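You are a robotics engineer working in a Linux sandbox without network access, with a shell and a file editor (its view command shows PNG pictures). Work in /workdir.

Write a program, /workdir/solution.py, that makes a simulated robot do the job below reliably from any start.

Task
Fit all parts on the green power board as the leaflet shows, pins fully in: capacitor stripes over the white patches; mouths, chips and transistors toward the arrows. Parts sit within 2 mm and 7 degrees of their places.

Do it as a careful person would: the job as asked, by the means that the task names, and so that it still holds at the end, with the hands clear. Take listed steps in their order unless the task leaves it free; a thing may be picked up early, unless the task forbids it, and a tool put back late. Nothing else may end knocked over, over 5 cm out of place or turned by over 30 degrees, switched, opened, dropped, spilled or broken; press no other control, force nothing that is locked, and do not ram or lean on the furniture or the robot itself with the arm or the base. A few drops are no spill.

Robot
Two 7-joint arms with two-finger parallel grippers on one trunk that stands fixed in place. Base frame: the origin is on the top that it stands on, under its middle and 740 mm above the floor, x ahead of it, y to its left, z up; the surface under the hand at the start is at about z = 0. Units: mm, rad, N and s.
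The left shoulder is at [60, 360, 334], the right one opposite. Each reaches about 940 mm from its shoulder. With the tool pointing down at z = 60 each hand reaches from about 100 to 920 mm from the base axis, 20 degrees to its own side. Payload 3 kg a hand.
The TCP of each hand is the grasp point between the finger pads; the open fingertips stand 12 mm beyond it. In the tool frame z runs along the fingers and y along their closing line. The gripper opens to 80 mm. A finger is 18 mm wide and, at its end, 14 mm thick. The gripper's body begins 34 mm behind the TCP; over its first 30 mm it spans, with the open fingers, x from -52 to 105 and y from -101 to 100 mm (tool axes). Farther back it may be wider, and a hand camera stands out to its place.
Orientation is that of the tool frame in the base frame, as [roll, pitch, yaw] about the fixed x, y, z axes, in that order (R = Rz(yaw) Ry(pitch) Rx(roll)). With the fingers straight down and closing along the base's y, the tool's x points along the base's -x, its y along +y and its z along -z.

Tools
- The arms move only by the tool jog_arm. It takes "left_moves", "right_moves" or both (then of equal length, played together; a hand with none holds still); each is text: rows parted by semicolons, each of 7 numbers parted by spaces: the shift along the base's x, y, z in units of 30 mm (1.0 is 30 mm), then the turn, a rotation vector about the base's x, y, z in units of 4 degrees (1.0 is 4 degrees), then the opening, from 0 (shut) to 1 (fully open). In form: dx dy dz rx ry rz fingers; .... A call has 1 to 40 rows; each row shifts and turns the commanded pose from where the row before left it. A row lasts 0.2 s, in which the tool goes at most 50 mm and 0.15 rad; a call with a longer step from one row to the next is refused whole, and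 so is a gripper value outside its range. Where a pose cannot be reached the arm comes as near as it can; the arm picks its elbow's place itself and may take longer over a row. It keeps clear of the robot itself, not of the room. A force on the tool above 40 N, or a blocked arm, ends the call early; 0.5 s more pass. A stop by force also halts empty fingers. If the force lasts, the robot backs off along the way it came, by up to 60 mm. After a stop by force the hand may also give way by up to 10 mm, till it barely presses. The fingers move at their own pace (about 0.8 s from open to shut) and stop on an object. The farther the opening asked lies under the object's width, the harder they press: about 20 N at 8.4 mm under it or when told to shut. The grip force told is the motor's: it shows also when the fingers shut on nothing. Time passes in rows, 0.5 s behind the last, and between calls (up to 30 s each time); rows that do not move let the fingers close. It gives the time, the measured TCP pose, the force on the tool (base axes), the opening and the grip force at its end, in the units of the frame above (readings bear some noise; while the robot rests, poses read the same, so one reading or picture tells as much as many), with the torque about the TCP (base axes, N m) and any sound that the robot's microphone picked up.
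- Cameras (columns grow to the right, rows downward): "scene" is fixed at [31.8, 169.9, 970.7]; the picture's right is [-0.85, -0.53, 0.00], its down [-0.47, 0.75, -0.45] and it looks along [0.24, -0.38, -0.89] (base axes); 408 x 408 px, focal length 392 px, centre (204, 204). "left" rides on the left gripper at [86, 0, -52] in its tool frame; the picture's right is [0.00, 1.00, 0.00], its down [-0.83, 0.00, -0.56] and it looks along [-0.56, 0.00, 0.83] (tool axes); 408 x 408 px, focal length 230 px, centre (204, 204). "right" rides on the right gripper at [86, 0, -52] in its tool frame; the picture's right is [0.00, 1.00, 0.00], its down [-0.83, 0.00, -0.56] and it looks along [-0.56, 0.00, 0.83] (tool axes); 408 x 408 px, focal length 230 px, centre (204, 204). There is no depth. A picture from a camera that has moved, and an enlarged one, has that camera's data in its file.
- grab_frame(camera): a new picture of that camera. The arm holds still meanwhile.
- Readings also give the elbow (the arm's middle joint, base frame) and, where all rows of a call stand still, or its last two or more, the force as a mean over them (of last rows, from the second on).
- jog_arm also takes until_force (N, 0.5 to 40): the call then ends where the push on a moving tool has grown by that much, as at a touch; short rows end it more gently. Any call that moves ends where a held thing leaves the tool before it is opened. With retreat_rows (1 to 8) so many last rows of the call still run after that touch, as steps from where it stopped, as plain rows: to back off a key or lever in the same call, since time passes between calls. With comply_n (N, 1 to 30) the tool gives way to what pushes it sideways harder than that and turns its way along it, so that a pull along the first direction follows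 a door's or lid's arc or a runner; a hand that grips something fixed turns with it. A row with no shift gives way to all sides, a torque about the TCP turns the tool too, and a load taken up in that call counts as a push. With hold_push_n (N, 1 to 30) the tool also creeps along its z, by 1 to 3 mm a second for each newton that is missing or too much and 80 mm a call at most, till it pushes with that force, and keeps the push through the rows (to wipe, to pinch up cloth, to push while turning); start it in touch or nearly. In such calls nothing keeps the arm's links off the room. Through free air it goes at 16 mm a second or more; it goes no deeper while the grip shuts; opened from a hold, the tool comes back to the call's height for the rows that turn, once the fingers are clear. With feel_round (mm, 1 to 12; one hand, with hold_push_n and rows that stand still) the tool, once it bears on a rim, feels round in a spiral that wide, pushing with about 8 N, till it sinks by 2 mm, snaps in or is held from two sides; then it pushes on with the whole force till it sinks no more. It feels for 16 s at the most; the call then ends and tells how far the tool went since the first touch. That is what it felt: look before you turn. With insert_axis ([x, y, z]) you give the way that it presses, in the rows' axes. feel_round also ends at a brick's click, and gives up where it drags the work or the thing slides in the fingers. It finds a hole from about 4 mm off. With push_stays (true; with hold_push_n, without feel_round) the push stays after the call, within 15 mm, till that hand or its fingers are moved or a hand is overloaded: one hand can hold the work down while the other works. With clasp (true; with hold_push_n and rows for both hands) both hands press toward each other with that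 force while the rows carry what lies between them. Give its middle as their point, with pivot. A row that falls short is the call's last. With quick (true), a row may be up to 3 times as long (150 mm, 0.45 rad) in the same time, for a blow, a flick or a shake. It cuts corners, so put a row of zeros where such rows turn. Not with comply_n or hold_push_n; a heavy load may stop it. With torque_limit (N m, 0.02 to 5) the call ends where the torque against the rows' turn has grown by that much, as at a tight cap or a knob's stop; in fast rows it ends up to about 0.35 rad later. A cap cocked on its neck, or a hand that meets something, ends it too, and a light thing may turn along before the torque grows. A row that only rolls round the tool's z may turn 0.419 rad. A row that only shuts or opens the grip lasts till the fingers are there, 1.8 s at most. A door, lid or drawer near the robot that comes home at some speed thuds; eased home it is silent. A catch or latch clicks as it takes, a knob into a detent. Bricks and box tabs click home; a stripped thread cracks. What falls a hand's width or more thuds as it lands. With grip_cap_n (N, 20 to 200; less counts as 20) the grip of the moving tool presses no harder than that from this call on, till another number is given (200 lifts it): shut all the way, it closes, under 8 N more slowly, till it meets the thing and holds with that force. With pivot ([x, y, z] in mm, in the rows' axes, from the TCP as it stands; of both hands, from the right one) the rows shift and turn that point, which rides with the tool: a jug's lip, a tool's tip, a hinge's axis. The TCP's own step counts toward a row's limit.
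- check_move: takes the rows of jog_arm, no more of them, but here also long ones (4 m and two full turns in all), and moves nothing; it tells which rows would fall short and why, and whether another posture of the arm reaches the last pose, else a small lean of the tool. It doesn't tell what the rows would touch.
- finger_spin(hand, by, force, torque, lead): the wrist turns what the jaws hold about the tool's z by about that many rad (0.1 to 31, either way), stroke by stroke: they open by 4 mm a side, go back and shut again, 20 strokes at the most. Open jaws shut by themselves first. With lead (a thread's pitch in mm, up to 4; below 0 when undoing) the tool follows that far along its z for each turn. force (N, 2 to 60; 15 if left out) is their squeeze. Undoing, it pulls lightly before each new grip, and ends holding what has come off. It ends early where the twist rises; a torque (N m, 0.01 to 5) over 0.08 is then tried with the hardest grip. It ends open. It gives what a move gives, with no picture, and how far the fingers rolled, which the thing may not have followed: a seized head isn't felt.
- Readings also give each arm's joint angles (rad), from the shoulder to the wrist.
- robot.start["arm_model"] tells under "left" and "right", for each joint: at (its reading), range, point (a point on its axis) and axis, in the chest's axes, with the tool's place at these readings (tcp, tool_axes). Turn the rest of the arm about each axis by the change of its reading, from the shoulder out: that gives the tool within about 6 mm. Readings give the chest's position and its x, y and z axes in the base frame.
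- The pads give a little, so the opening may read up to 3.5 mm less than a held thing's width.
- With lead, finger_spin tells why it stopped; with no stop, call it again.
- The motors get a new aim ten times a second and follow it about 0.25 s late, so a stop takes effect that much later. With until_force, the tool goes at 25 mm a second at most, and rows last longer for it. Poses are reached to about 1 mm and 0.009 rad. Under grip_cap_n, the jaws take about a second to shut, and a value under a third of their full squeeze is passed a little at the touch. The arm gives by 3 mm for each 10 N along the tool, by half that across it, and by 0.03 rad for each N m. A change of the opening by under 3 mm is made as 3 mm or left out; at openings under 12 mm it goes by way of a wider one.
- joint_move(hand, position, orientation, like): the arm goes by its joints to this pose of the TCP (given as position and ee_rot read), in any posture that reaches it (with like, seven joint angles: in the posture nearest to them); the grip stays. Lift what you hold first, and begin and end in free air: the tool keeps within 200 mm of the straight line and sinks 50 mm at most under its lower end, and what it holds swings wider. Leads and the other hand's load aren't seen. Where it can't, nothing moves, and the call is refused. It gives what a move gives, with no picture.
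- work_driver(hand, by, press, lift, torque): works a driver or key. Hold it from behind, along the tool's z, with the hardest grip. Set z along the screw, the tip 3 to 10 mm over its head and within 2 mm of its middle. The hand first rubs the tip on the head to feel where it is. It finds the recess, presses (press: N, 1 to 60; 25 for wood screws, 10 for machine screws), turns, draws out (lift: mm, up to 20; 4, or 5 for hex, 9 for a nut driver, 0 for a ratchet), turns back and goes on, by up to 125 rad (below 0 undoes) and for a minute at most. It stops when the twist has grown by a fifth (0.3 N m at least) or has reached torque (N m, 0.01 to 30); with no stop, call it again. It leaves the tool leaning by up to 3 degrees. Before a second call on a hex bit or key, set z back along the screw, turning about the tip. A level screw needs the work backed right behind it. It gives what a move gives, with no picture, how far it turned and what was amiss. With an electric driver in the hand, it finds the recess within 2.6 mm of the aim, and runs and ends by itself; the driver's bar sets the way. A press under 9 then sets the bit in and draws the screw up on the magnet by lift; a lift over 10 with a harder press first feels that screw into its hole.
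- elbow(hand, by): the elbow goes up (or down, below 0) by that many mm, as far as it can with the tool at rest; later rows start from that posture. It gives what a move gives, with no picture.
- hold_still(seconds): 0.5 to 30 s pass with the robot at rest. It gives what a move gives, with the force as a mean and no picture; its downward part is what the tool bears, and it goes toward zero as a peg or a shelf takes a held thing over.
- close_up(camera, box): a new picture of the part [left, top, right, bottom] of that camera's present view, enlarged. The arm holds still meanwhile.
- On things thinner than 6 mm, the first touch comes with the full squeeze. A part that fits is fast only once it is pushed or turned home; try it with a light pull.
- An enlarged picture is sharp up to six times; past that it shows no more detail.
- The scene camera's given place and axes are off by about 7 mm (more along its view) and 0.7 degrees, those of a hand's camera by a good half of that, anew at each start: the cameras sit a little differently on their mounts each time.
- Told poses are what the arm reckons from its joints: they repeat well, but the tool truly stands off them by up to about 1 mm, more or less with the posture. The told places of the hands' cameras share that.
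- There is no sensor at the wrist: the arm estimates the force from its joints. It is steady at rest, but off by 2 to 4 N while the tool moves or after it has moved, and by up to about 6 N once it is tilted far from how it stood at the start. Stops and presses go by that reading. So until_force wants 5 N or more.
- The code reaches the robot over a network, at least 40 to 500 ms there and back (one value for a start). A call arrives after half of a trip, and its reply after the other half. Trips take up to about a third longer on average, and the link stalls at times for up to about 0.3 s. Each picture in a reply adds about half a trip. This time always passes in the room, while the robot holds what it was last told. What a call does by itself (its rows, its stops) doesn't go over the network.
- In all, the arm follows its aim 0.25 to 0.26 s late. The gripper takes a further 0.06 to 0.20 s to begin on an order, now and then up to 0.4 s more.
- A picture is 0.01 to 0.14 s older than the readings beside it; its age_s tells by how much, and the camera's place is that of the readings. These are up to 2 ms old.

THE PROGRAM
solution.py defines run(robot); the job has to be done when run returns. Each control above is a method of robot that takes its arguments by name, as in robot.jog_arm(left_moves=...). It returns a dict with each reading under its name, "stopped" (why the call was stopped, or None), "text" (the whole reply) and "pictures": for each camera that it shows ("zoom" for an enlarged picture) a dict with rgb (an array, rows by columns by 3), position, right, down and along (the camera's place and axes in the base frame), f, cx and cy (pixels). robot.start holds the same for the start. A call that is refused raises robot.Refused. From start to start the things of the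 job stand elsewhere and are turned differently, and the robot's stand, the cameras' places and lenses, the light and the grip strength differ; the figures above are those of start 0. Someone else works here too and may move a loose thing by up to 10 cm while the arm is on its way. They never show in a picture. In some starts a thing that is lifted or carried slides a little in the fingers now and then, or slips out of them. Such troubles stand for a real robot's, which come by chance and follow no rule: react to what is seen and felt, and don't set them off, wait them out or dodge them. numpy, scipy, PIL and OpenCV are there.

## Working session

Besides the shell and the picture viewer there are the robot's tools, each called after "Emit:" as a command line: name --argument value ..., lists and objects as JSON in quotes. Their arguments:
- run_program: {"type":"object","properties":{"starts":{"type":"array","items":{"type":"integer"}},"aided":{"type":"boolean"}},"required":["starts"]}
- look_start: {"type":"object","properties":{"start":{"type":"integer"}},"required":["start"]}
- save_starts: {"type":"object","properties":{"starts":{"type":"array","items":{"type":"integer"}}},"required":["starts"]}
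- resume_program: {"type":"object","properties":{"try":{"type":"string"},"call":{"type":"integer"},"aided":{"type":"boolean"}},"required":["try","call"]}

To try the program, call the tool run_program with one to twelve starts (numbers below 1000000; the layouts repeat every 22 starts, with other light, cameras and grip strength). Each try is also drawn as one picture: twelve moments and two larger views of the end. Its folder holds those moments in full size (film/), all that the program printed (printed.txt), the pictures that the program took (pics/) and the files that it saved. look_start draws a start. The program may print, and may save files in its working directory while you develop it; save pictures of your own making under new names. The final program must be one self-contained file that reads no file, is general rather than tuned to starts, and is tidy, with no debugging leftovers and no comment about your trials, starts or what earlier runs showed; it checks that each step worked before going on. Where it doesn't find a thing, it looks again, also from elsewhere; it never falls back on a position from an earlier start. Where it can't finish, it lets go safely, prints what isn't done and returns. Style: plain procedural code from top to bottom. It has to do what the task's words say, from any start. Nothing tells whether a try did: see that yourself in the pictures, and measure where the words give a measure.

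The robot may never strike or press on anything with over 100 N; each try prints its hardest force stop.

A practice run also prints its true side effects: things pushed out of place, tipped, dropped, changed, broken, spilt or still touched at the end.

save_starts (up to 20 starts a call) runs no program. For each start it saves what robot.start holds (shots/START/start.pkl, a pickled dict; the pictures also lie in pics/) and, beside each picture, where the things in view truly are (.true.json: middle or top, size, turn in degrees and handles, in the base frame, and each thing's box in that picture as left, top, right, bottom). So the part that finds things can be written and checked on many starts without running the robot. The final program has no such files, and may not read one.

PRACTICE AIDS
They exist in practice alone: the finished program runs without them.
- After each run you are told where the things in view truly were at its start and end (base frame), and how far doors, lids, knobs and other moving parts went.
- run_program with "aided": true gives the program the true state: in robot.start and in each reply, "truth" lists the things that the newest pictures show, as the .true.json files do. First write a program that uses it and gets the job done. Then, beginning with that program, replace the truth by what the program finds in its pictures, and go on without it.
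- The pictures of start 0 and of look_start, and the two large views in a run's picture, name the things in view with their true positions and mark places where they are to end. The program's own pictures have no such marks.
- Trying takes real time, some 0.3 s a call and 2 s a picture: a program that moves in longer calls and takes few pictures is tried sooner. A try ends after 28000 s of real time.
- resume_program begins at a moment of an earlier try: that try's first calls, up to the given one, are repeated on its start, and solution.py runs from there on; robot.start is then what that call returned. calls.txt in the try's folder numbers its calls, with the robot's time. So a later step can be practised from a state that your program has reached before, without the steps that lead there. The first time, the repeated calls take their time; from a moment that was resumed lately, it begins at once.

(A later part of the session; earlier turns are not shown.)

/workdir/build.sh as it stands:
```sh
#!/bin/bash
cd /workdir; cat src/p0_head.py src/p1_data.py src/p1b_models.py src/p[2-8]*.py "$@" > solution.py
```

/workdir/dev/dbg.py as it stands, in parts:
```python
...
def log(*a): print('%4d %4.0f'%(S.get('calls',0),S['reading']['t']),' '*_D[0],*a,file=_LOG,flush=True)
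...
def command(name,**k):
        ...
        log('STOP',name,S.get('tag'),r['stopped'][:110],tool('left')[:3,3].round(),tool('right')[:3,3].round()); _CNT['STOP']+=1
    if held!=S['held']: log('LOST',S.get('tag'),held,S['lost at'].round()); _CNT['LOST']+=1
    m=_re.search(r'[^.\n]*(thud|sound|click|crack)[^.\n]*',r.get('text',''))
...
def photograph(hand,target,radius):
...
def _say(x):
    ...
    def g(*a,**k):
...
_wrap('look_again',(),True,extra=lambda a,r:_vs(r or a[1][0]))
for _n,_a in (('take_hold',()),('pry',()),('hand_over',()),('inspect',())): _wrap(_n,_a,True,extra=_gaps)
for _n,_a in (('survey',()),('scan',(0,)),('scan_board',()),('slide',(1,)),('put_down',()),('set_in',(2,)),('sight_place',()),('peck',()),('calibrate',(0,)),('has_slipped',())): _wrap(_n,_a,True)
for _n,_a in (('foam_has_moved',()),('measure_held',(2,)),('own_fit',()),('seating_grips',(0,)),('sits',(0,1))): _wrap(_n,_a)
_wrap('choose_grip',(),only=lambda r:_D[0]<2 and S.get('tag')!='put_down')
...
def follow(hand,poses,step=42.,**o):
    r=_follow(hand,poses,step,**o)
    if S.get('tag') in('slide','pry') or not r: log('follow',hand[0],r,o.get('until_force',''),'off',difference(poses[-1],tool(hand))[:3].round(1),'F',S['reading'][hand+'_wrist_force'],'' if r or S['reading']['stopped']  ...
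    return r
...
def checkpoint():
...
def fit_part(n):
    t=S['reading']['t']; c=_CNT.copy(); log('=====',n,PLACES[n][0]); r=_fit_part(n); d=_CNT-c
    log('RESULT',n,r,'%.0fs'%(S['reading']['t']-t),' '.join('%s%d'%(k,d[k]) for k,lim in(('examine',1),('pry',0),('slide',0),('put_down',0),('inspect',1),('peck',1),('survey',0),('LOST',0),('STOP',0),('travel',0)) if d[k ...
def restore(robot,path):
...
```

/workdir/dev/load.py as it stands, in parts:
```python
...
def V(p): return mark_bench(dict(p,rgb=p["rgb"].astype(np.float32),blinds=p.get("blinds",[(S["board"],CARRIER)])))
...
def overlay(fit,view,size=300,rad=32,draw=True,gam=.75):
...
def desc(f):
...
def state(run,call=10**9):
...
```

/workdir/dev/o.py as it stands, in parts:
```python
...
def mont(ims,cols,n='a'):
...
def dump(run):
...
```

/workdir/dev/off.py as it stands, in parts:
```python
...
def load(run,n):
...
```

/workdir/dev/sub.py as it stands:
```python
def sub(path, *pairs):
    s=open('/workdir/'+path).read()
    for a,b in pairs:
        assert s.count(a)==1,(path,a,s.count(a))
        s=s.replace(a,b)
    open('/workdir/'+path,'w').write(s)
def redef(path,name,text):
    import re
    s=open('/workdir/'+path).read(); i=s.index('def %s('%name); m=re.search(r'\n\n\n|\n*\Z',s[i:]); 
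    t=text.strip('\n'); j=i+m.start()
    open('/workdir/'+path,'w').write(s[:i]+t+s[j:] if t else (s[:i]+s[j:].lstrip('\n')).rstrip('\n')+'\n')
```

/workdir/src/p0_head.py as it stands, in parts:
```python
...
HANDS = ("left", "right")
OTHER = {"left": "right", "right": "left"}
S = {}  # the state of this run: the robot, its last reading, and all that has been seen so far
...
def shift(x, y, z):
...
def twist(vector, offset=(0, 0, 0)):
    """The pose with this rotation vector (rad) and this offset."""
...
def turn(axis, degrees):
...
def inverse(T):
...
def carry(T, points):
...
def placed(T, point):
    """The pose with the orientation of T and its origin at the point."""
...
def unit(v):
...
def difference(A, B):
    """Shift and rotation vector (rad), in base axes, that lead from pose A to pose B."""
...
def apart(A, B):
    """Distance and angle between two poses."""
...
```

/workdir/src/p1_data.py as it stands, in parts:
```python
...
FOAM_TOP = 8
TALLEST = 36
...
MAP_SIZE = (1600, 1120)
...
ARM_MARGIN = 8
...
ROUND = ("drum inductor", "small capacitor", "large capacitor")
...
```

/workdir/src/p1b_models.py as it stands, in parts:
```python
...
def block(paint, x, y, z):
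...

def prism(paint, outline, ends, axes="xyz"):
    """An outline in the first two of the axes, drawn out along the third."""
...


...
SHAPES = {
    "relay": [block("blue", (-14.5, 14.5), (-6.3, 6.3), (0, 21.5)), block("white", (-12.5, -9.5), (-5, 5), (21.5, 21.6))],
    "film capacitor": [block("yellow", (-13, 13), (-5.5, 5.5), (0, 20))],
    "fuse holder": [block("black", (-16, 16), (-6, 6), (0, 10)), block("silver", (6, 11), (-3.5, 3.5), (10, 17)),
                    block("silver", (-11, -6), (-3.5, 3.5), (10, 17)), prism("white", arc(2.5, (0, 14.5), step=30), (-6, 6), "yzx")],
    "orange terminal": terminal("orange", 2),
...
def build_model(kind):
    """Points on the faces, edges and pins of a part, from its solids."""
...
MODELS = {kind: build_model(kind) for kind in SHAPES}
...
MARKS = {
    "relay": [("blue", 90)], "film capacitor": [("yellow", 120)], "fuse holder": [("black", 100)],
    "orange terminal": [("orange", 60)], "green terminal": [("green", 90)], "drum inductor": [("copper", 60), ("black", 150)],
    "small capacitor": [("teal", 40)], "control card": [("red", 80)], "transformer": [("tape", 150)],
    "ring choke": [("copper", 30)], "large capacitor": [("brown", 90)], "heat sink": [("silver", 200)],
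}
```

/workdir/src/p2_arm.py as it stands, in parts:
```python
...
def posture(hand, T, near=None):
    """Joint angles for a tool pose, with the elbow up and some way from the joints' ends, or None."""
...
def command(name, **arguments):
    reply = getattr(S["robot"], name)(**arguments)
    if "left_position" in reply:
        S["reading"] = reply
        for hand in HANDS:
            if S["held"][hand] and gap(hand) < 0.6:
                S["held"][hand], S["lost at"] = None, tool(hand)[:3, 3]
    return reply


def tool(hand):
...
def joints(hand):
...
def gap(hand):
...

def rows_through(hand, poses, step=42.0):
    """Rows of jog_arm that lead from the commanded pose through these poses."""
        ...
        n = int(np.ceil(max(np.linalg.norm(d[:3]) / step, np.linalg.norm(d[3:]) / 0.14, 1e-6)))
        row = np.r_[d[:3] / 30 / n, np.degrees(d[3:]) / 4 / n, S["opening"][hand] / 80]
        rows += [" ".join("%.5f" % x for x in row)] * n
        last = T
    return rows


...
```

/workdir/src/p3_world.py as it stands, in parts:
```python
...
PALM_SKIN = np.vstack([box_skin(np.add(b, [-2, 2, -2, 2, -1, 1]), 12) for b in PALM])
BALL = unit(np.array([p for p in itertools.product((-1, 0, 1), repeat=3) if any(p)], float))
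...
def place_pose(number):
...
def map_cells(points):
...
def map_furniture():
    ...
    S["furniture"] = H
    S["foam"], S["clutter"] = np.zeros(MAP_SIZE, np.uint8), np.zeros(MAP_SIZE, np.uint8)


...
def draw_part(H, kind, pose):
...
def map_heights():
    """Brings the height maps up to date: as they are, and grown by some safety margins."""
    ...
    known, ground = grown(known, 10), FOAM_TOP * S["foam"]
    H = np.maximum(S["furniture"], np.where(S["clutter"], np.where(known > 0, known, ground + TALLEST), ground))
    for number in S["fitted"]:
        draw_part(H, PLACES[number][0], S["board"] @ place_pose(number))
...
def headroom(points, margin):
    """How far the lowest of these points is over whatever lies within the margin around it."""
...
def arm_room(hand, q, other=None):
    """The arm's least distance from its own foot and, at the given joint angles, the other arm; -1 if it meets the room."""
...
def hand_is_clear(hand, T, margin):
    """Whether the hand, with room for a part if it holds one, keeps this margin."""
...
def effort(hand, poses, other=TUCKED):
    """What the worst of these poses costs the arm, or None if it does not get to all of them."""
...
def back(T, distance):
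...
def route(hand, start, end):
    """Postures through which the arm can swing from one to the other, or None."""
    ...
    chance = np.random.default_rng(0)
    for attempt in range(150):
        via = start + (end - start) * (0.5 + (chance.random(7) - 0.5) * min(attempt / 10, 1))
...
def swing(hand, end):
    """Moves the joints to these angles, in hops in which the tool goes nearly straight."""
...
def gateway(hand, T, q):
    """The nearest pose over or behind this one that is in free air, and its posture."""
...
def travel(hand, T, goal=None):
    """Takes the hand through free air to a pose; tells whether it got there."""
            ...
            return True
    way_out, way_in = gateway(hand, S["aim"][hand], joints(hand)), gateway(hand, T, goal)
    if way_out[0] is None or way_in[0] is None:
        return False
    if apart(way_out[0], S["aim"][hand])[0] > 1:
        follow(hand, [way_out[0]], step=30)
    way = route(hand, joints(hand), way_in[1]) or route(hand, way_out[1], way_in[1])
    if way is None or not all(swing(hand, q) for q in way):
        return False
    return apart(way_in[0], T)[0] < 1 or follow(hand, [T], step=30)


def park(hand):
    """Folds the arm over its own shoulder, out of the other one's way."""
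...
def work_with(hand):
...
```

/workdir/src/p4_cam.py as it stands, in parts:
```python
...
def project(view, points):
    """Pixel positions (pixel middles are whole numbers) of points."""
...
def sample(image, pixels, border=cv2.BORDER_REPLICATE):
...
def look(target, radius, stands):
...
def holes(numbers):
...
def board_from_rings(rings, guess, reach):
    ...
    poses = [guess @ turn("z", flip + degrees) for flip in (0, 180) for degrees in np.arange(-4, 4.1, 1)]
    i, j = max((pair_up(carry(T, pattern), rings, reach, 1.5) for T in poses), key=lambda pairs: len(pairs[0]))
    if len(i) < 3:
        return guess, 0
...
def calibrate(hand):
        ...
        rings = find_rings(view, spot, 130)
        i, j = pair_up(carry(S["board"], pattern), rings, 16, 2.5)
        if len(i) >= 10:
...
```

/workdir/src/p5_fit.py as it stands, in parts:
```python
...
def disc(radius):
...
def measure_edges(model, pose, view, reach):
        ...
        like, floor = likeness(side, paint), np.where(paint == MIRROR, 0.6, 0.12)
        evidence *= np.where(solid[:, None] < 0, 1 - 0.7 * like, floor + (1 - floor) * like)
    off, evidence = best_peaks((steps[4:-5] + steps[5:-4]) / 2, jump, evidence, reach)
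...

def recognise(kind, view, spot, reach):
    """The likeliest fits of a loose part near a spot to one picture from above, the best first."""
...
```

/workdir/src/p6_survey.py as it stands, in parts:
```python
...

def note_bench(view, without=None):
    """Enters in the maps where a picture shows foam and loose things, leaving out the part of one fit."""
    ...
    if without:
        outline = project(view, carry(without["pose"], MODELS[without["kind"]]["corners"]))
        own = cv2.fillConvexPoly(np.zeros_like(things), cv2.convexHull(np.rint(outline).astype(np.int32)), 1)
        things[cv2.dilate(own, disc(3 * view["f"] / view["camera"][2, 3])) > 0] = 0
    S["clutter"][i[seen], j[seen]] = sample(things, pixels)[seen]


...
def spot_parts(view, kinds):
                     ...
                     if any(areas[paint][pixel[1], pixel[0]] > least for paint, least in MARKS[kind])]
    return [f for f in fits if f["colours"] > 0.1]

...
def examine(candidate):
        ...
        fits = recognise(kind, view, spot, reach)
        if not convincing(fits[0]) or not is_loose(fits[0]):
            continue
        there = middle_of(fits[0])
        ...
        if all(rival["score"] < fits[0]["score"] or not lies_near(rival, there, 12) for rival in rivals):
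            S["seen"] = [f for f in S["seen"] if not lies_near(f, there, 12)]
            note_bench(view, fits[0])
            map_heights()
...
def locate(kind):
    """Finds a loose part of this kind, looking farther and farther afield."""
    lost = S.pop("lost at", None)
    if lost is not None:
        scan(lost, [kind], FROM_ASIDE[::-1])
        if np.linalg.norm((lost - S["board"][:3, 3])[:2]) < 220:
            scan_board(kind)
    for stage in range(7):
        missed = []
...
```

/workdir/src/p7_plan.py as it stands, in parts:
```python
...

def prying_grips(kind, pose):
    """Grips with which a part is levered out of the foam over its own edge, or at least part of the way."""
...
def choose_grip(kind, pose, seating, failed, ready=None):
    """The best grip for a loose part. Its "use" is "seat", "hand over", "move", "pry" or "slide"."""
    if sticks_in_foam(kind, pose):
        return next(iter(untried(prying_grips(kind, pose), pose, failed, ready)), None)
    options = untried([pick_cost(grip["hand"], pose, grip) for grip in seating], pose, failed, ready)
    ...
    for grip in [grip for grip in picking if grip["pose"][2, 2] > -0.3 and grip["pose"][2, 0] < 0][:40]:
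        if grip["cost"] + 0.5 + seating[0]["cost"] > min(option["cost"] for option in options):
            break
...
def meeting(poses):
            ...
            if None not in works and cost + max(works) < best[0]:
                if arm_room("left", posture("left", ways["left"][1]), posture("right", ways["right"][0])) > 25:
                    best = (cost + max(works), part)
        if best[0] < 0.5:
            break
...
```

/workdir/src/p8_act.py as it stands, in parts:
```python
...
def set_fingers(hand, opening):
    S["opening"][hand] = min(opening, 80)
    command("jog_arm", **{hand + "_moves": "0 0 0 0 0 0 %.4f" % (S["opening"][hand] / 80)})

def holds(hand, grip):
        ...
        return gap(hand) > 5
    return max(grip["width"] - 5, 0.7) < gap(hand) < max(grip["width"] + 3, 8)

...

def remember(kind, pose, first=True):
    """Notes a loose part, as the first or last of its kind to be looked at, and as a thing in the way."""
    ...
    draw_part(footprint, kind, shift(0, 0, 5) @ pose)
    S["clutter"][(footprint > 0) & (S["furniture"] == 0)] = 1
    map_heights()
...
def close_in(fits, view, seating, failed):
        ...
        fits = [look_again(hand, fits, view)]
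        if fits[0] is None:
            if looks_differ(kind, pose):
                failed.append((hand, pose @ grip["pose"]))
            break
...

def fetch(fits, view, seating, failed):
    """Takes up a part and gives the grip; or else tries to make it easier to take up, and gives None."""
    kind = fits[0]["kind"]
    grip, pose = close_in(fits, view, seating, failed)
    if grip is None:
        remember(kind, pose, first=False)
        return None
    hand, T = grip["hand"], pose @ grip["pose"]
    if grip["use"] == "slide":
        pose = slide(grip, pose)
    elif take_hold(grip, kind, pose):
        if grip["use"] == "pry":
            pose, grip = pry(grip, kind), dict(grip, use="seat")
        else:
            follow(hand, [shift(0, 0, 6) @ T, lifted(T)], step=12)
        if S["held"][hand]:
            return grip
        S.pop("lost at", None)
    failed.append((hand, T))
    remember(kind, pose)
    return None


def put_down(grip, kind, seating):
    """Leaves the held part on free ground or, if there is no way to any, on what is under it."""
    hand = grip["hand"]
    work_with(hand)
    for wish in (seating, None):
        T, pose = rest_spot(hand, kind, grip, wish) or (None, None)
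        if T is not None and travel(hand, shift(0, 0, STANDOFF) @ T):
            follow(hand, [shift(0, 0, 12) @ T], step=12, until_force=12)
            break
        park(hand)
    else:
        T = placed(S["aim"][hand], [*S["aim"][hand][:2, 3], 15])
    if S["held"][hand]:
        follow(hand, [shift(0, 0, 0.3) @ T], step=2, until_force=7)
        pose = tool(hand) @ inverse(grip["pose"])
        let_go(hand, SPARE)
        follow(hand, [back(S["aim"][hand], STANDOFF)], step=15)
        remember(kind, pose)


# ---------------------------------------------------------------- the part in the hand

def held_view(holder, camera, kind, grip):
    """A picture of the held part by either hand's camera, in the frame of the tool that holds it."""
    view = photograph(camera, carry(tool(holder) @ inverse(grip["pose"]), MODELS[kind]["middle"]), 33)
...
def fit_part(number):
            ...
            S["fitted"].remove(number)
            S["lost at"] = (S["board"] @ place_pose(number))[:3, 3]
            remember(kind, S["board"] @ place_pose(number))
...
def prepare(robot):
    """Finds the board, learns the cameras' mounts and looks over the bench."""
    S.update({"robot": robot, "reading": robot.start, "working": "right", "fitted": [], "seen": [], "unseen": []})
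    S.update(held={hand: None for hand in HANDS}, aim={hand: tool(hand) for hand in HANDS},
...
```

```bash
cd /workdir; cp -r src src_old2; cat > /tmp/ed.py <<'E'
exec(open('/workdir/dev/sub.py').read())
# ---- arm
sub('src/p2_arm.py',('''    reply = getattr(S["robot"], name)(**arguments)
    if "left_position" in reply:
        S["reading"] = reply
        for hand in HANDS:
            if S["held"][hand] and gap(hand) < 0.6:
                S["held"][hand], S["lost at"] = None, tool(hand)[:3, 3]
''','''    """Calls the robot, keeps its reading, and notes where a part has left the fingers."""
    before = {hand: tool(hand)[:3, 3] for hand in HANDS}
    reply = getattr(S["robot"], name)(**arguments)
    if "left_position" in reply:
        S["reading"] = reply
        for hand in HANDS:
            if S["held"][hand] and gap(hand) < 0.6:
                S["held"][hand], S["lost at"] = None, [tool(hand)[:3, 3], before[hand]]
'''),('''def rows_through(hand, poses, step=42.0):''','''def row(move, opening):
    """A row of jog_arm for a shift and rotation vector."""
    return " ".join("%.5f" % x for x in (*move[:3] / 30, *np.degrees(move[3:]) / 4, opening / 80))


def rows_through(hand, poses, step):'''),('''        row = np.r_[d[:3] / 30 / n, np.degrees(d[3:]) / 4 / n, S["opening"][hand] / 80]
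        rows += [" ".join("%.5f" % x for x in row)] * n
''','''        rows += [row(d / n, S["opening"][hand])] * n
'''))
# ---- world
sub('src/p3_world.py',('''    S["foam"], S["clutter"] = np.zeros(MAP_SIZE, np.uint8), np.zeros(MAP_SIZE, np.uint8)
''','''    S["foam"] = np.zeros(MAP_SIZE, np.uint8)
    S["clutter"] = (H == 0).astype(np.uint8) * TALLEST  # what hasn't been seen bare counts as covered
'''),('''    H = np.maximum(S["furniture"], np.where(S["clutter"], np.where(known > 0, known, ground + TALLEST), ground))
''','''    H = np.maximum(S["furniture"], np.where((S["clutter"] == TALLEST) & (known > 0), known, ground + S["clutter"]))
'''))
redef('src/p3_world.py','gateway','''
def gateways(hand, T, q):
    """Poses over or behind this one that are well in free air, with their postures, the nearest first."""
    found = []
    for distance in (0, 30, 60, 100, 150, 220):
        for gate in (shift(0, 0, distance) @ T, back(T, distance))[:2 if T[2, 2] < -0.5 else 1]:
            angles = posture(hand, gate, q) if distance else q
            if angles is not None and np.abs(angles - q).max() < 1 and hand_is_clear(hand, shift(0, 0, -15) @ gate, 20):
                if not distance or arm_room(hand, angles, joints(OTHER[hand])) > ARM_MARGIN:
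                    found.append((gate, angles))
                    break
    return found
''')
sub('src/p3_world.py',('''    way_out, way_in = gateway(hand, S["aim"][hand], joints(hand)), gateway(hand, T, goal)
    if way_out[0] is None or way_in[0] is None:
        return False
    if apart(way_out[0], S["aim"][hand])[0] > 1:
        follow(hand, [way_out[0]], step=30)
    way = route(hand, joints(hand), way_in[1]) or route(hand, way_out[1], way_in[1])
    if way is None or not all(swing(hand, q) for q in way):
        return False
    return apart(way_in[0], T)[0] < 1 or follow(hand, [T], step=30)
''','''    exits, entries = gateways(hand, S["aim"][hand], joints(hand)), gateways(hand, T, goal)
    for rank in (0, 2) if exits and entries else ():
        (way_out, first), (way_in, last) = exits[min(rank, len(exits) - 1)], entries[min(rank, len(entries) - 1)]
        way = route(hand, first, last)
        if way:
            if apart(way_out, S["aim"][hand])[0] > 1:
                follow(hand, [way_out], step=30)
            if np.abs(joints(hand) - first).max() > 0.15:
                way = route(hand, joints(hand), last) or way
            return all(swing(hand, q) for q in way) and (apart(way_in, T)[0] < 1 or follow(hand, [T], step=30))
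    return False
'''),('''    for attempt in range(150):''','''    for attempt in range(100):'''))
# ---- cam
redef('src/p4_cam.py','pair_up','''
def pair_up(expected, rings, reach, tolerance, scales=(1,)):
    """Indices of the holes and rings that agree, after the common shift and scale on which most of them do."""
    found = [((), ())]
    for scale in scales if len(rings) else ():
        offsets = (rings + (scale - 1) * (rings - rings.mean(0)))[None, :, :2] - expected[:, None, :2]
        i, j = np.nonzero(np.linalg.norm(offsets, axis=2) < reach)
        if len(i):
            near = np.linalg.norm(offsets[i, j][:, None] - offsets[i, j], axis=2) < tolerance
            best = near[np.argmax(near.sum(1) - np.linalg.norm(offsets[i, j], axis=1) / (2 * reach))]
            found.append((i[best], j[best]))
    return max(found, key=lambda pairs: len(pairs[0]))
''')
sub('src/p4_cam.py',('''    i, j = max((pair_up(carry(T, pattern), rings, reach, 1.5) for T in poses), key=lambda pairs: len(pairs[0]))
''','''    i, j = max((pair_up(carry(T, pattern), rings, reach, 1.5, (1, 0.98, 1.02)) for T in poses),
               key=lambda pairs: len(pairs[0]))
'''),('rings, 16, 2.5)','rings, 20, 2.5, np.arange(0.93, 1.08, 0.0175))'))
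# ---- survey
sub('src/p6_survey.py',('''    S["clutter"][i[seen], j[seen]] = sample(things, pixels)[seen]
''','''    S["clutter"][i[seen], j[seen]] = TALLEST * sample(things, pixels)[seen]
    underside = carry(without["pose"], MODELS[without["kind"]]["corners"])[:, 2].min() if without else 0
    if underside > FOAM_TOP + 3:  # what the part lies on is no higher than that
        near = np.linalg.norm((carry(S["board"], cells) - middle_of(without))[..., :2], axis=2) < 40
        S["clutter"][i[near], j[near]] = np.minimum(S["clutter"][i[near], j[near]], int(underside))
'''),('''        outline = project(view, carry(without["pose"], MODELS[without["kind"]]["corners"]))
        own = cv2.fillConvexPoly(np.zeros_like(things), cv2.convexHull(np.rint(outline).astype(np.int32)), 1)
        things[cv2.dilate(own, disc(3 * view["f"] / view["camera"][2, 3])) > 0] = 0
''','''        things[silhouette(without, view, 3)] = 0
'''),('''def note_bench(view, without=None):''','''def silhouette(fit, view, margin):
    """The pixels of a fitted part, and those within a margin of it."""
    outline = np.rint(project(view, carry(fit["pose"], MODELS[fit["kind"]]["corners"]))).astype(np.int32)
    own = cv2.fillConvexPoly(np.zeros(view["bare"].shape, np.uint8), cv2.convexHull(outline), 1)
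    return cv2.dilate(own, disc(margin * view["f"] / view["camera"][2, 3])) > 0


def stands_out(fit, view):
    """Whether a fit is a thing of its own, and not just a corner of something bigger of its colour."""
    around = silhouette(fit, view, 4) & ~silhouette(fit, view, 2)
    alike = likeness(view["rgb"], MARKS[fit["kind"]][0][0]) * (1 - view["bare"])
    return around.any() and alike[around].mean() < 0.5


def note_bench(view, without=None):'''),
('''    return [f for f in fits if f["colours"] > 0.1]''','''    return [f for f in fits if f["colours"] > 0.1 and stands_out(f, view)]'''),
('''        if not convincing(fits[0]) or not is_loose(fits[0]):
''','''        fits[0] = best_height(fits[0], view)
        if not (convincing(fits[0]) and is_loose(fits[0]) and stands_out(fits[0], view)):
'''),('''    lost = S.pop("lost at", None)
    if lost is not None:
        scan(lost, [kind], FROM_ASIDE[::-1])
        if np.linalg.norm((lost - S["board"][:3, 3])[:2]) < 220:
            scan_board(kind)
''','''    lost = S.pop("lost at", [])
    if lost:
        for spot in np.linspace(*lost, 1 + int(np.linalg.norm((lost[0] - lost[1])[:2]) / 150)):
            scan(spot, [kind], FROM_ASIDE[::-1])
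        scan_board(kind)
'''))
sub('src/p5_fit.py',('''def recognise(kind''','''def best_height(fit, view):
    """The fit moved up along the line of sight, if its size in the picture tells that the part lies on something."""
    sight = view["camera"][:3, 3] - carry(fit["pose"], MODELS[fit["kind"]]["middle"])
    higher = max((refine(fit["kind"], shift(*sight * up / sight[2]) @ fit["pose"], [view], (2, 1.2, 0.7), trust=ON_BENCH)
                  for up in (9, 16, 24, 33)), key=lambda f: f["score"])
    return higher if higher["edges"] > max(fit["edges"] + 0.12, 0.4) else fit


def recognise(kind'''))
# ---- plan
redef('src/p7_plan.py','prying_grips','''
def leaning_hand(foot, toward, side, opening, height):
    """The tool's pose with one fingertip's outer edge on a spot, and the other fingertip so much higher."""
    T = np.eye(4)
    T[:3, :3] = np.c_[np.cross(side * toward, [0, 0, -1]), side * toward, [0, 0, -1]]
    T = twist(np.cross([0, 0, 1], toward) * np.arcsin(height / (opening + 14))) @ T
    return placed(T, foot) @ shift(0, -side * (opening / 2 + 14), -12)


def toppling_grips(kind, pose):
    """Ways to tip a part out of the foam: one finger holds the foam down, and the other closes against the part's top."""
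    points, middle, found = carry(pose, MODELS[kind]["skin"][:, :3]), carry(pose, MODELS[kind]["middle"]), []
    tall = points[:, 2].max() - FOAM_TOP
    height = min(tall - 3, 22)
    for heading, opening in itertools.product(range(0, 360, 30 if kind in ROUND else 90), (78, 70, 62)):
        toward = unit((pose @ turn("z", heading))[:3, 0] * [1, 1, 0])
        along = (points - middle) @ toward
        span = along[points[:, 2] > FOAM_TOP + height - 4].min() - 4 + np.sqrt((opening + 14) ** 2 - height ** 2)
        foot = np.r_[(middle + span * toward)[:2], FOAM_TOP]
        lane = map_cells(foot + np.arange(-span, 25)[:, None] * toward)
        if not S["foam"][map_cells(foot + 8 * BALL)].all() or span - 14 < along.max() + 0.6 * tall:
            continue
        cost = np.ptp(along) / 10 + (78 - opening) / 20 - 3 * toward @ pose[:3, 2]
        cost += 6 * (1 - S["foam"][lane].mean()) + 6 * (S["heights"][6][lane][:-25] > FOAM_TOP + 1).mean()
        for side, hand in itertools.product((1, -1), HANDS):
            path = [(leaning_hand(foot, toward, side, opening - k, height), opening - k) for k in range(0, 34, 3)]
            poses = [back(path[0][0], STANDOFF), path[0][0], path[-1][0], shift(0, 0, STANDOFF) @ path[-1][0]]
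            if all(hand_room(shift(0, 0, 2) @ T, width, 1) > 1 and headroom(carry(T, PALM_SKIN), 3) > 3 for T, width in path[::2]):
                work = effort(hand, poses)
                if work is not None:
                    found.append(dict(pose=inverse(pose) @ path[0][0], hand=hand, use="topple", path=path,
                                      width=0, opening=opening, cost=cost + work))
    return found
''')
sub('src/p7_plan.py',('prying_grips(kind, pose), pose','toppling_grips(kind, pose), pose'),('"move", "pry" or','"move", "topple" or'),
('''        if grip["cost"] + 0.5 + seating[0]["cost"] > min(''','''        if not seating or grip["cost"] + 0.5 + seating[0]["cost"] > min('''),
('''                if arm_room("left", posture("left", ways["left"][1]), posture("right", ways["right"][0])) > 25:
                    best = (cost + max(works), part)
''','''                left, right = (posture(hand, ways[hand][0]) for hand in HANDS)
                if arm_room("left", posture("left", ways["left"][1], left), right) > 25:
                    best = (cost + max(works), part)
'''))
# ---- act
redef('src/p8_act.py','foam_has_moved','')
redef('src/p8_act.py','pry','''
def topple(grip):
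    """Stands one finger on the foam and closes the other, so that the part between them tips out."""
    hand, path = grip["hand"], grip["path"]
    if follow(hand, [back(path[0][0], 5)], step=6, until_force=12):
        rows = [row(np.zeros(6), path[0][1])] * 8
        rows += [row(difference(last, T), opening) for (last, _), (T, opening) in zip(path, path[1:] + path[-1:] * 0)]
        command("jog_arm", **{hand + "_moves": ";".join(rows + [row(np.zeros(6), path[-1][1])] * 3)}, hold_push_n=22)
        S["aim"][hand] = tool(hand)
        set_fingers(hand, gap(hand) + 5)
    follow(hand, [shift(0, 0, STANDOFF) @ S["aim"][hand]], step=12)
'''.replace(' + path[-1:] * 0',''))
redef('src/p8_act.py','looks_differ','''
def setbacks(pose):
    """Counts one more try that came to nothing at this pose, and gives their number."""
    S["setbacks"].append(pose)
    return sum(apart(pose, other)[0] < 8 for other in S["setbacks"])
''')
sub('src/p8_act.py',('''        if fits[0] is None:
            if looks_differ(kind, pose):
''','''        if fits[0] is None:
            if setbacks(pose) > 1:
'''),('"unseen": []','"setbacks": []'),
('max(grip["width"] - 5, 0.7)','max(grip["width"] - 3.6, 0.7)'),
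('''(S["furniture"] == 0)] = 1''','''(S["furniture"] == 0)] = TALLEST'''),
('''    command("jog_arm", **{hand + "_moves": "0 0 0 0 0 0 %.4f" % (S["opening"][hand] / 80)})''','''    command("jog_arm", **{hand + "_moves": row(np.zeros(6), S["opening"][hand])})'''),
('''            S["lost at"] = (S["board"] @ place_pose(number))[:3, 3]''','''            S["lost at"] = [(S["board"] @ place_pose(number))[:3, 3]] * 2'''))
redef('src/p8_act.py','fetch','''
def fetch(fits, view, seating, failed):
    """Takes up a part and gives the grip; or else tries to make it easier to take up, and gives None."""
    kind = fits[0]["kind"]
    grip, pose = close_in(fits, view, seating, failed)
    if grip is None:
        remember(kind, pose, first=False)
        if seating and setbacks(pose) > 2:
            make_room(carry(pose, MODELS[kind]["middle"]))
            failed.clear()
        return None
    hand, T = grip["hand"], pose @ grip["pose"]
    if grip["use"] == "topple":
        topple(grip)
    elif grip["use"] == "slide":
        pose = slide(grip, pose)
    elif take_hold(grip, kind, pose):
        follow(hand, [shift(0, 0, 6) @ T, lifted(T)], step=12)
        if S["held"][hand]:
            return grip
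        S.pop("lost at")
    failed.append((hand, T))
    remember(kind, pose)
    return None


def make_room(spot):
    """Moves the nearest other loose part away from a spot."""
    near = [fit for fit in S["seen"] if lies_near(fit, spot, 110) and not lies_near(fit, spot, 12) and not fit["rival"]]
    for candidate in sorted(near, key=lambda fit: np.linalg.norm(middle_of(fit) - spot))[:3]:
        found = examine(candidate)
        grip = found and fetch(*found, [], [])
        if grip:
            put_down(grip, candidate["kind"], [])
            return
''')
redef('src/p8_act.py','put_down','''
def put_down(grip, kind, seating):
    """Leaves the held part on free ground or, if there is no way to any, on what is under it."""
    hand, bumps = grip["hand"], 0
    work_with(hand)
    for wish in (seating, seating, [], []):
        T, pose = S["held"][hand] and rest_spot(hand, kind, grip, wish) or (None, None)
        if T is not None and travel(hand, shift(0, 0, STANDOFF) @ T):
            if follow(hand, [shift(0, 0, 14) @ T], step=12, until_force=12):
                follow(hand, [shift(0, 0, 0.3) @ T], step=2, until_force=7)
            if tool(hand)[2, 3] < T[2, 3] + 7 or bumps:
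                break
            bumps += 1
            follow(hand, [shift(0, 0, STANDOFF) @ T], step=15)
        if T is not None:
            mark_covered(kind, pose)
    else:
        follow(hand, [placed(S["aim"][hand], [*S["aim"][hand][:2, 3], 15])], step=4, until_force=7)
    if S["held"][hand]:
        pose = tool(hand) @ inverse(grip["pose"])
        let_go(hand, SPARE)
        remember(kind, pose)
    follow(hand, [back(S["aim"][hand], STANDOFF)], step=15)
''')
redef('src/p8_act.py','remember','''
def mark_covered(kind, pose):
    footprint = np.zeros(MAP_SIZE, np.float32)
    draw_part(footprint, kind, shift(0, 0, 5) @ pose)
    S["clutter"][(footprint > 0) & (S["furniture"] == 0)] = TALLEST
    map_heights()


def remember(kind, pose, first=True):
    """Notes a loose part, as the first or last of its kind to be looked at, and as a thing in the way."""
    rank = 0 if first else sum(not fit["rival"] and quality(fit) > 1 for fit in S["seen"])
    S["seen"].insert(rank, dict(kind=kind, pose=pose, score=500, colours=1, edges=1, rival=False))
    mark_covered(kind, pose)
''')
sub('dev/dbg.py',("('pry',()),","('topple',()),"),("('foam_has_moved',()),","('make_room',(0,)),"),("in('slide','pry')","in('slide','topple')"),("(('examine',1),('pry',0)","(('examine',1),('topple',0)"),("S['lost at'].round()","S['lost at'][0].round()"))
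E
python3 /tmp/ed.py && cat > dev/x3.py <<'E'
exec(open('/workdir/dev/load.py').read())
run='020_start5'; state(run,56); D=dump(run); S['clutter']*=36; map_heights()
pattern=holes(range(19))
print([len(pair_up(carry(S['board'],pattern),find_rings(V(D['pics'][n]),D['pics'][n]['target'],130),20,2.5,np.arange(.93,1.08,.0175))[0]) for n in range(2,14)])
for e in D['ev']:
    if e[0]=='examine' and e[2]:
        f=e[2][0][0]; v=V(D['pics'][e[2][1]['n']]); around=silhouette(f,v,4)&~silhouette(f,v,2); g=best_height(f,v)
        print(v['n'],desc(f),'halo %.2f'%(likeness(v['rgb'],MARKS[f['kind']][0][0])*(1-v['bare']))[around].mean(),'' if g is f else 'UP %.0f e%.2f'%(middle_of(g)[2],g['edges']))
E
python3 dev/x3.py | awk '{$1=$1};1' | uniq -f1 | awk 'NR<5||NR>14' | head -40
```

```text
[24, 24, 24, 25, 23, 16, 17, 23, 18, 15, 24, 17]
22 relay [ 332. -369.6 13.1] tilt 0 sc 85 c0.67 e0.34 p0.00 halo 0.00
34 relay [381.2 62.5 14.5] tilt 90 sc 90 c0.67 e0.33 p0.82 halo 0.00
35 relay [381. 62.3 14.5] tilt 90 sc 93 c0.70 e0.42 p0.71 halo 0.00
46 relay [380.9 62.2 14.5] tilt 90 sc 100 c0.73 e0.42 p0.78 halo 0.00
47 relay [380.9 62.1 14.5] tilt 90 sc 100 c0.73 e0.42 p0.77 halo 0.00
48 relay [380.9 62.1 14.5] tilt 90 sc 106 c0.79 e0.41 p0.80 halo 0.00
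49 fuse holder [ 489.5 -610.8 6.1] tilt 92 sc 192 c0.93 e0.56 p0.94 halo 0.00
51 fuse holder [411.8 148.7 10.7] tilt 179 sc 125 c0.89 e0.45 p0.43 halo 0.09
53 fuse holder [209.3 -75.1 6. ] tilt 88 sc 100 c0.45 e0.50 p0.49 halo 0.00
55 fuse holder [207.4 -75.1 6.1] tilt 88 sc 167 c0.85 e0.60 p0.48 halo 0.00
57 fuse holder [207.4 -75. 6. ] tilt 89 sc 100 c0.43 e0.50 p0.53 halo 0.00
59 fuse holder [208.1 -78. 6. ] tilt 92 sc 188 c0.91 e0.55 p0.95 halo 0.00
61 fuse holder [221.7 100.4 6.1] tilt 92 sc 188 c0.93 e0.54 p0.89 halo 0.00
63 fuse holder [270.3 101.4 6. ] tilt 93 sc 169 c0.83 e0.44 p0.87 halo 0.00
65 fuse holder [181.7 1.2 6.2] tilt 92 sc 187 c0.92 e0.55 p0.90 halo 0.00
67 fuse holder [179. 1.5 6.1] tilt 89 sc 180 c0.94 e0.59 p0.53 halo 0.00
71 fuse holder [207.2 -77.5 6.2] tilt 94 sc 182 c0.95 e0.57 p0.60 halo 0.00
77 fuse holder [467.4 -17.1 10.7] tilt 180 sc 132 c0.96 e0.32 p0.00 halo 0.46
80 fuse holder [386.6 -14.1 10.7] tilt 180 sc 131 c0.99 e0.27 p0.01 halo 0.78
81 fuse holder [388. -9.5 10.8] tilt 11 sc 27 c0.13 e0.27 p0.00 halo 0.03
84 fuse holder [439.8 -89. 16. ] tilt 90 sc 19 c0.14 e0.26 p0.53 halo 0.04
85 fuse holder [439.2 -88.5 16. ] tilt 90 sc 28 c0.31 e0.27 p0.54 halo 0.05
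86 green terminal [ 276.2 -228.9 15.9] tilt 1 sc 89 c0.64 e0.47 p0.00 halo 0.00
93 green terminal [179.7 -1.7 12.4] tilt 180 sc 145 c0.85 e0.59 p0.89 halo 0.00
95 green terminal [181.8 -4.3 12.3] tilt 179 sc 148 c0.97 e0.63 p0.69 halo 0.00 UP 19 e0.77
```

```bash
cd /workdir; cat > dev/x3.py <<'E'
exec(open('/workdir/dev/load.py').read())
run='020_start5'; state(run,56); D=dump(run); S['clutter']*=36; map_heights()
ims=[]
for e in D['ev']:
    if e[0]=='examine' and e[2] and e[2][1]['n'] in (22,35,48):
        f=e[2][0][0]; v=V(D['pics'][e[2][1]['n']]); sight=v['camera'][:3,3]-middle_of(f); ims.append(overlay(f,v))
        gs=[refine(f['kind'],shift(*sight*up/sight[2])@f['pose'],[v],(2,1.2,.7),trust=ON_BENCH) for up in (0,9,16,24,33)]
        print([(round(middle_of(g)[2]),round(g['score']),round(g['edges'],2)) for g in gs]); ims.append(overlay(gs[2],v))
        m=silhouette(f,v,0)&~(cv2.dilate((~silhouette(f,v,0)).astype(np.uint8),disc(4))>0); c=v['rgb'][m]; hsv=cv2.cvtColor(c[None]/255,cv2.COLOR_RGB2HSV)[0]
        print(np.percentile(hsv,[10,50,90],axis=0).round(2).tolist(), likeness(c,'blue').mean(), 'mat',np.median(cv2.cvtColor(v['rgb'][v['bare']>.5][None]/255,cv2.COLOR_RGB2HSV)[0],axis=0))
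mont(ims,4)
E
python3 dev/x3.py
```

```text
[(15, 86, np.float64(0.34)), (24, 79, np.float64(0.31)), (31, 70, np.float64(0.27)), (39, 58, np.float64(0.25)), (48, 48, np.float64(0.24))]
[[224.67, 0.1, 0.57], [225.68, 0.55, 0.6], [237.27, 0.58, 0.75]] 0.75289917 mat [214.12   0.46   0.38]
[(15, 93, np.float64(0.41)), (24, 87, np.float64(0.45)), (31, 70, np.float64(0.38)), (39, 56, np.float64(0.32)), (48, 47, np.float64(0.19))]
[[224.08, 0.49, 0.64], [224.85, 0.5, 0.75], [225.62, 0.52, 0.76]] 0.9377117 mat [213.33   0.46   0.42]
[(15, 106, np.float64(0.42)), (24, 96, np.float64(0.41)), (31, 78, np.float64(0.37)), (39, 60, np.float64(0.29)), (48, 48, np.float64(0.16))]
[[224.12, 0.49, 0.62], [224.85, 0.5, 0.79], [225.45, 0.51, 0.79]] 0.93258023 mat [213.33   0.46   0.44]
```

View /workdir/v/a.png

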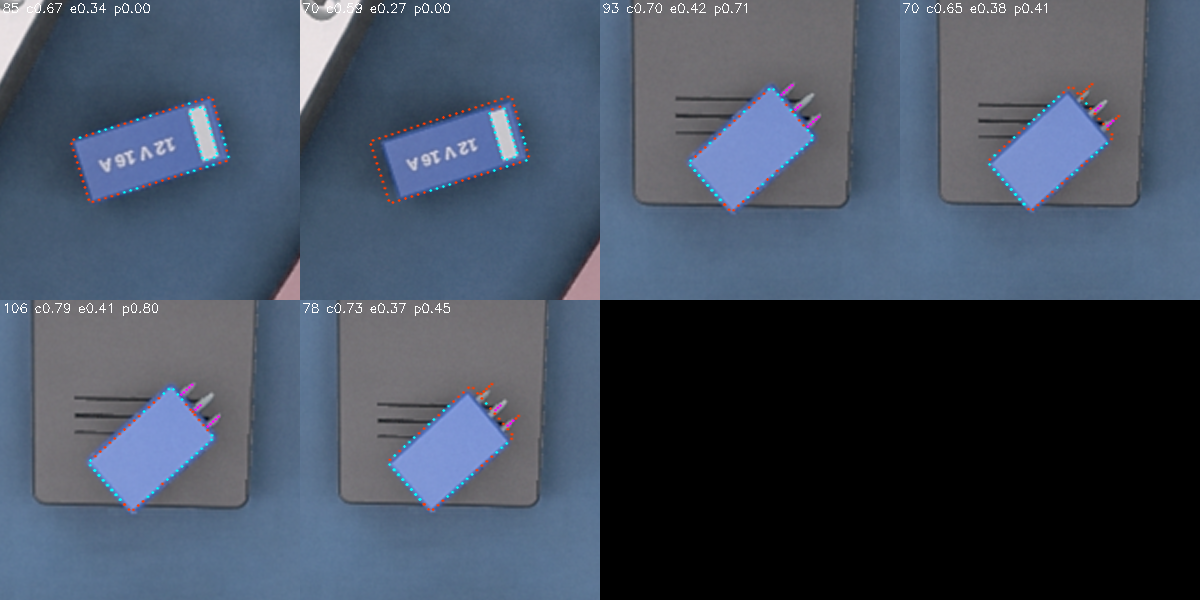

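```bash
cd /workdir; cat > /tmp/ed.py <<'E'
exec(open('/workdir/dev/sub.py').read())
redef('src/p5_fit.py','best_height','''
def best_height(fit, views):
    """The fit to the first of two views, moved up along its line of sight to where the second has the part."""
    sight = views[0]["camera"][:3, 3] - carry(fit["pose"], MODELS[fit["kind"]]["middle"])
    fits = [refine(fit["kind"], shift(*sight * up / sight[2]) @ fit["pose"], views, (3, 2)) for up in range(0, 40, 6)]
    best = refine(fit["kind"], max(fits, key=lambda f: f["score"])["pose"], views)
    return best if best["pose"][2, 3] > fit["pose"][2, 3] + 4 and convincing(best) else fit
''')
redef('src/p6_survey.py','stands_out','''
def surroundings(fit, view):
    """The shares of bare bench, and of the part's own colour, just round a fit."""
    around = silhouette(fit, view, 4) & ~silhouette(fit, view, 2)
    if not around.any():
        return 0, 1
    bare = view["bare"][around]
    return bare.mean(), (likeness(view["rgb"][around], MARKS[fit["kind"]][0][0]) * (1 - bare)).mean()


def stands_out(fit, view):
    """Whether a fit is a thing of its own, and not just a corner of something bigger of its colour."""
    return surroundings(fit, view)[1] < 0.4
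''')
sub('src/p6_survey.py',('''        fits[0] = best_height(fits[0], view)
        if not (convincing(fits[0]) and is_loose(fits[0]) and stands_out(fits[0], view)):
''','''        if not (convincing(fits[0]) and quality(fits[0]) > 0.9 and is_loose(fits[0]) and stands_out(fits[0], view)):
'''),('''            S["seen"] = [f for f in S["seen"] if not lies_near(f, there, 12)]
''','''            aside = surroundings(fits[0], view)[0] < 0.4 and look(there, 60, [(200, 55), (260, 55), (260, 45)])
            if aside:
                fits[0] = best_height(fits[0], [view, dict(aside, slack=np.eye(3))])
            S["seen"] = [f for f in S["seen"] if not lies_near(f, there, 12)]
'''))
sub('src/p1b_models.py',('''def prism(''','''def bevelled(paint, x, y, z, bevel):
    """A block with its edges cut off."""
    inner = block(paint, *(np.add(ends, (bevel, -bevel)) for ends in (x, y, z)))[1]
    outward = np.sign(inner - inner.mean(0)) * bevel
    return paint, np.vstack([inner + outward * axis for axis in np.eye(3)])


def prism('''),('block("blue", (-14.5, 14.5), (-6.3, 6.3), (0, 21.5))','bevelled("blue", (-14.5, 14.5), (-6.4, 6.4), (0, 21.5), 0.7)'))
E
python3 /tmp/ed.py; cat > dev/x3.py <<'E'
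exec(open('/workdir/dev/load.py').read())
P=[]
for run in ('020_start5','020_start4'):
    state(run,56); D=dump(run)
    for e in D['ev']:
        if e[0] in('examine','look_again') and e[2]:
            f=e[2][0][0] if e[0]=='examine' else e[2]
            if f['kind']=='relay' and e[7]-1 not in (23,34,35,46,47,48): P.append((f,V(D['pics'][e[7]-1])))
for b,y,h in ((.01,6.3,21.5),(.4,6.4,21.5),(.7,6.4,21.5),(1,6.4,21.5),(.7,6.5,21.5),(.7,6.3,21.5),(.7,6.5,22),(.7,6.5,21)):
    SHAPES['relay']=[bevelled('blue',(-14.5,14.5),(-y,y),(0,h),b),block('white',(-12.5,-9.5),(-5,5),(h,h+.1))]; MODELS['relay']=build_model('relay')
    G=[refine('relay',f['pose'],[v],(2,1.2,.7,.7),trust=(2,2,1,.05,.05,.1)) for f,v in P]
    print(b,y,h,np.array([g['edges'] for g in G]).round(2),np.mean([g['edges'] for g in G]).round(3))
    if (b,y,h)==(.7,6.4,21.5): mont([overlay(g,v,300,24) for g,(f,v) in zip(G,P)][-4:],4)
E
python3 dev/x3.py
```

```text
0.01 6.3 21.5 [0.28 0.4  0.4  0.39 0.4  0.38 0.41 0.4  0.39 0.4  0.41 0.73 0.67 0.78 0.77 0.77 0.77 0.77 0.24 0.34 0.56 0.58] 0.511
0.4 6.4 21.5 [0.27 0.31 0.3  0.3  0.31 0.29 0.31 0.3  0.3  0.31 0.31 0.65 0.61 0.68 0.66 0.68 0.72 0.68 0.27 0.31 0.56 0.54] 0.439
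0.7 6.4 21.5 [0.33 0.29 0.29 0.3  0.3  0.3  0.29 0.3  0.3  0.3  0.3  0.54 0.44 0.56 0.72 0.57 0.72 0.57 0.42 0.32 0.39 0.41] 0.409
1 6.4 21.5 [0.27 0.27 0.27 0.26 0.29 0.28 0.27 0.27 0.27 0.26 0.27 0.56 0.45 0.58 0.59 0.58 0.6  0.59 0.34 0.3  0.35 0.39] 0.378
0.7 6.5 21.5 [0.35 0.32 0.32 0.32 0.33 0.32 0.31 0.32 0.31 0.32 0.32 0.54 0.45 0.57 0.76 0.58 0.74 0.58 0.45 0.34 0.39 0.41] 0.425
0.7 6.3 21.5 [0.31 0.28 0.27 0.27 0.3  0.28 0.28 0.28 0.29 0.28 0.29 0.54 0.45 0.55 0.66 0.56 0.68 0.57 0.4  0.3  0.39 0.41] 0.393
0.7 6.5 22 [0.35 0.34 0.33 0.33 0.34 0.33 0.35 0.34 0.34 0.34 0.35 0.53 0.44 0.55 0.75 0.57 0.74 0.56 0.45 0.33 0.34 0.41] 0.429
0.7 6.5 21 [0.34 0.3  0.29 0.3  0.3  0.28 0.29 0.29 0.29 0.29 0.3  0.53 0.45 0.57 0.73 0.56 0.76 0.56 0.45 0.34 0.44 0.4 ] 0.412
```

View /workdir/v/a.png

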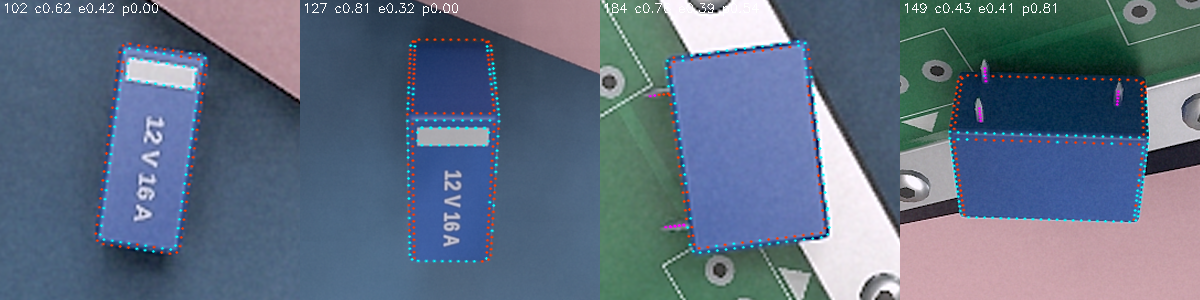

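```bash
cd /workdir; cat > /tmp/ed.py <<'E'
exec(open('/workdir/dev/sub.py').read())
redef('src/p1b_models.py','bevelled','')
sub('src/p1b_models.py',('bevelled("blue", (-14.5, 14.5), (-6.4, 6.4), (0, 21.5), 0.7)','block("blue", (-14.5, 14.5), (-6.3, 6.3), (0, 21.5))'))
sub('src/p5_fit.py',('1 - 0.7 * like, floor','1 - 0.7 * like * (1 - likeness(side, "mat")), floor'))
E
python3 /tmp/ed.py; sed -i 's/^for b,y,h in .*/for b,y,h in ((.7,6.4,21.5),):/; /SHAPES\[/d' dev/x3.py; python3 dev/x3.py
cat > dev/e4.py <<'E'
def run(robot):
    prepare(robot)
    try:
        for c in [f for f in S['seen'] if not f['rival'] and quality(f)>.7 and S['foam'][map_cells(middle_of(f))]]:
            failed=[]; kind=c['kind']; log('=====',_say(c))
            for k in range(4):
                found=examine(c)
                if not found or not sticks_in_foam(kind,found[0][0]['pose']):
                    if found: remember(kind,found[0][0]['pose'],False)
                    log('RESULT',kind,'tries',k,'free' if found else 'unseen'); break
                checkpoint(); fetch(*found,[],failed); c=next(f for f in S['seen'] if f['kind']==kind and f['score']==500 and lies_near(f,middle_of(c),30))
            else: log('RESULT',kind,'STUCK')
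        for h in HANDS: park(h)
    except Exception: log(_tb.format_exc()); print(_tb.format_exc()[-500:])
    checkpoint()
_topple=topple
def topple(grip):
    _topple(grip); photograph(grip['hand'],carry(tool(grip['hand']),[0,0,50]),70)
_cmd2=command
def command(name,**k):
    r=_cmd2(name,**k)
    if 'hold_push_n' in k:
        h='left' if 'left_moves' in k else 'right'; log('PUSH gap',gap(h),'F',r[h+'_wrist_force'],r[h+'_grip_force'],tool(h)[:3,3]); photograph(h,carry(tool(h),[0,0,10]),60)
    return r
E
./build.sh dev/dbg.py dev/e4.py; python3 -c "import solution"; rm -f log.txt pics.pkl ev.pkl
```

```text
0.7 6.4 21.5 [0.62 0.56 0.54 0.55 0.54 0.53 0.55 0.55 0.54 0.54 0.55 0.72 0.68 0.77 0.78 0.76 0.81 0.76 0.46 0.62 0.59 0.59] 0.618
```

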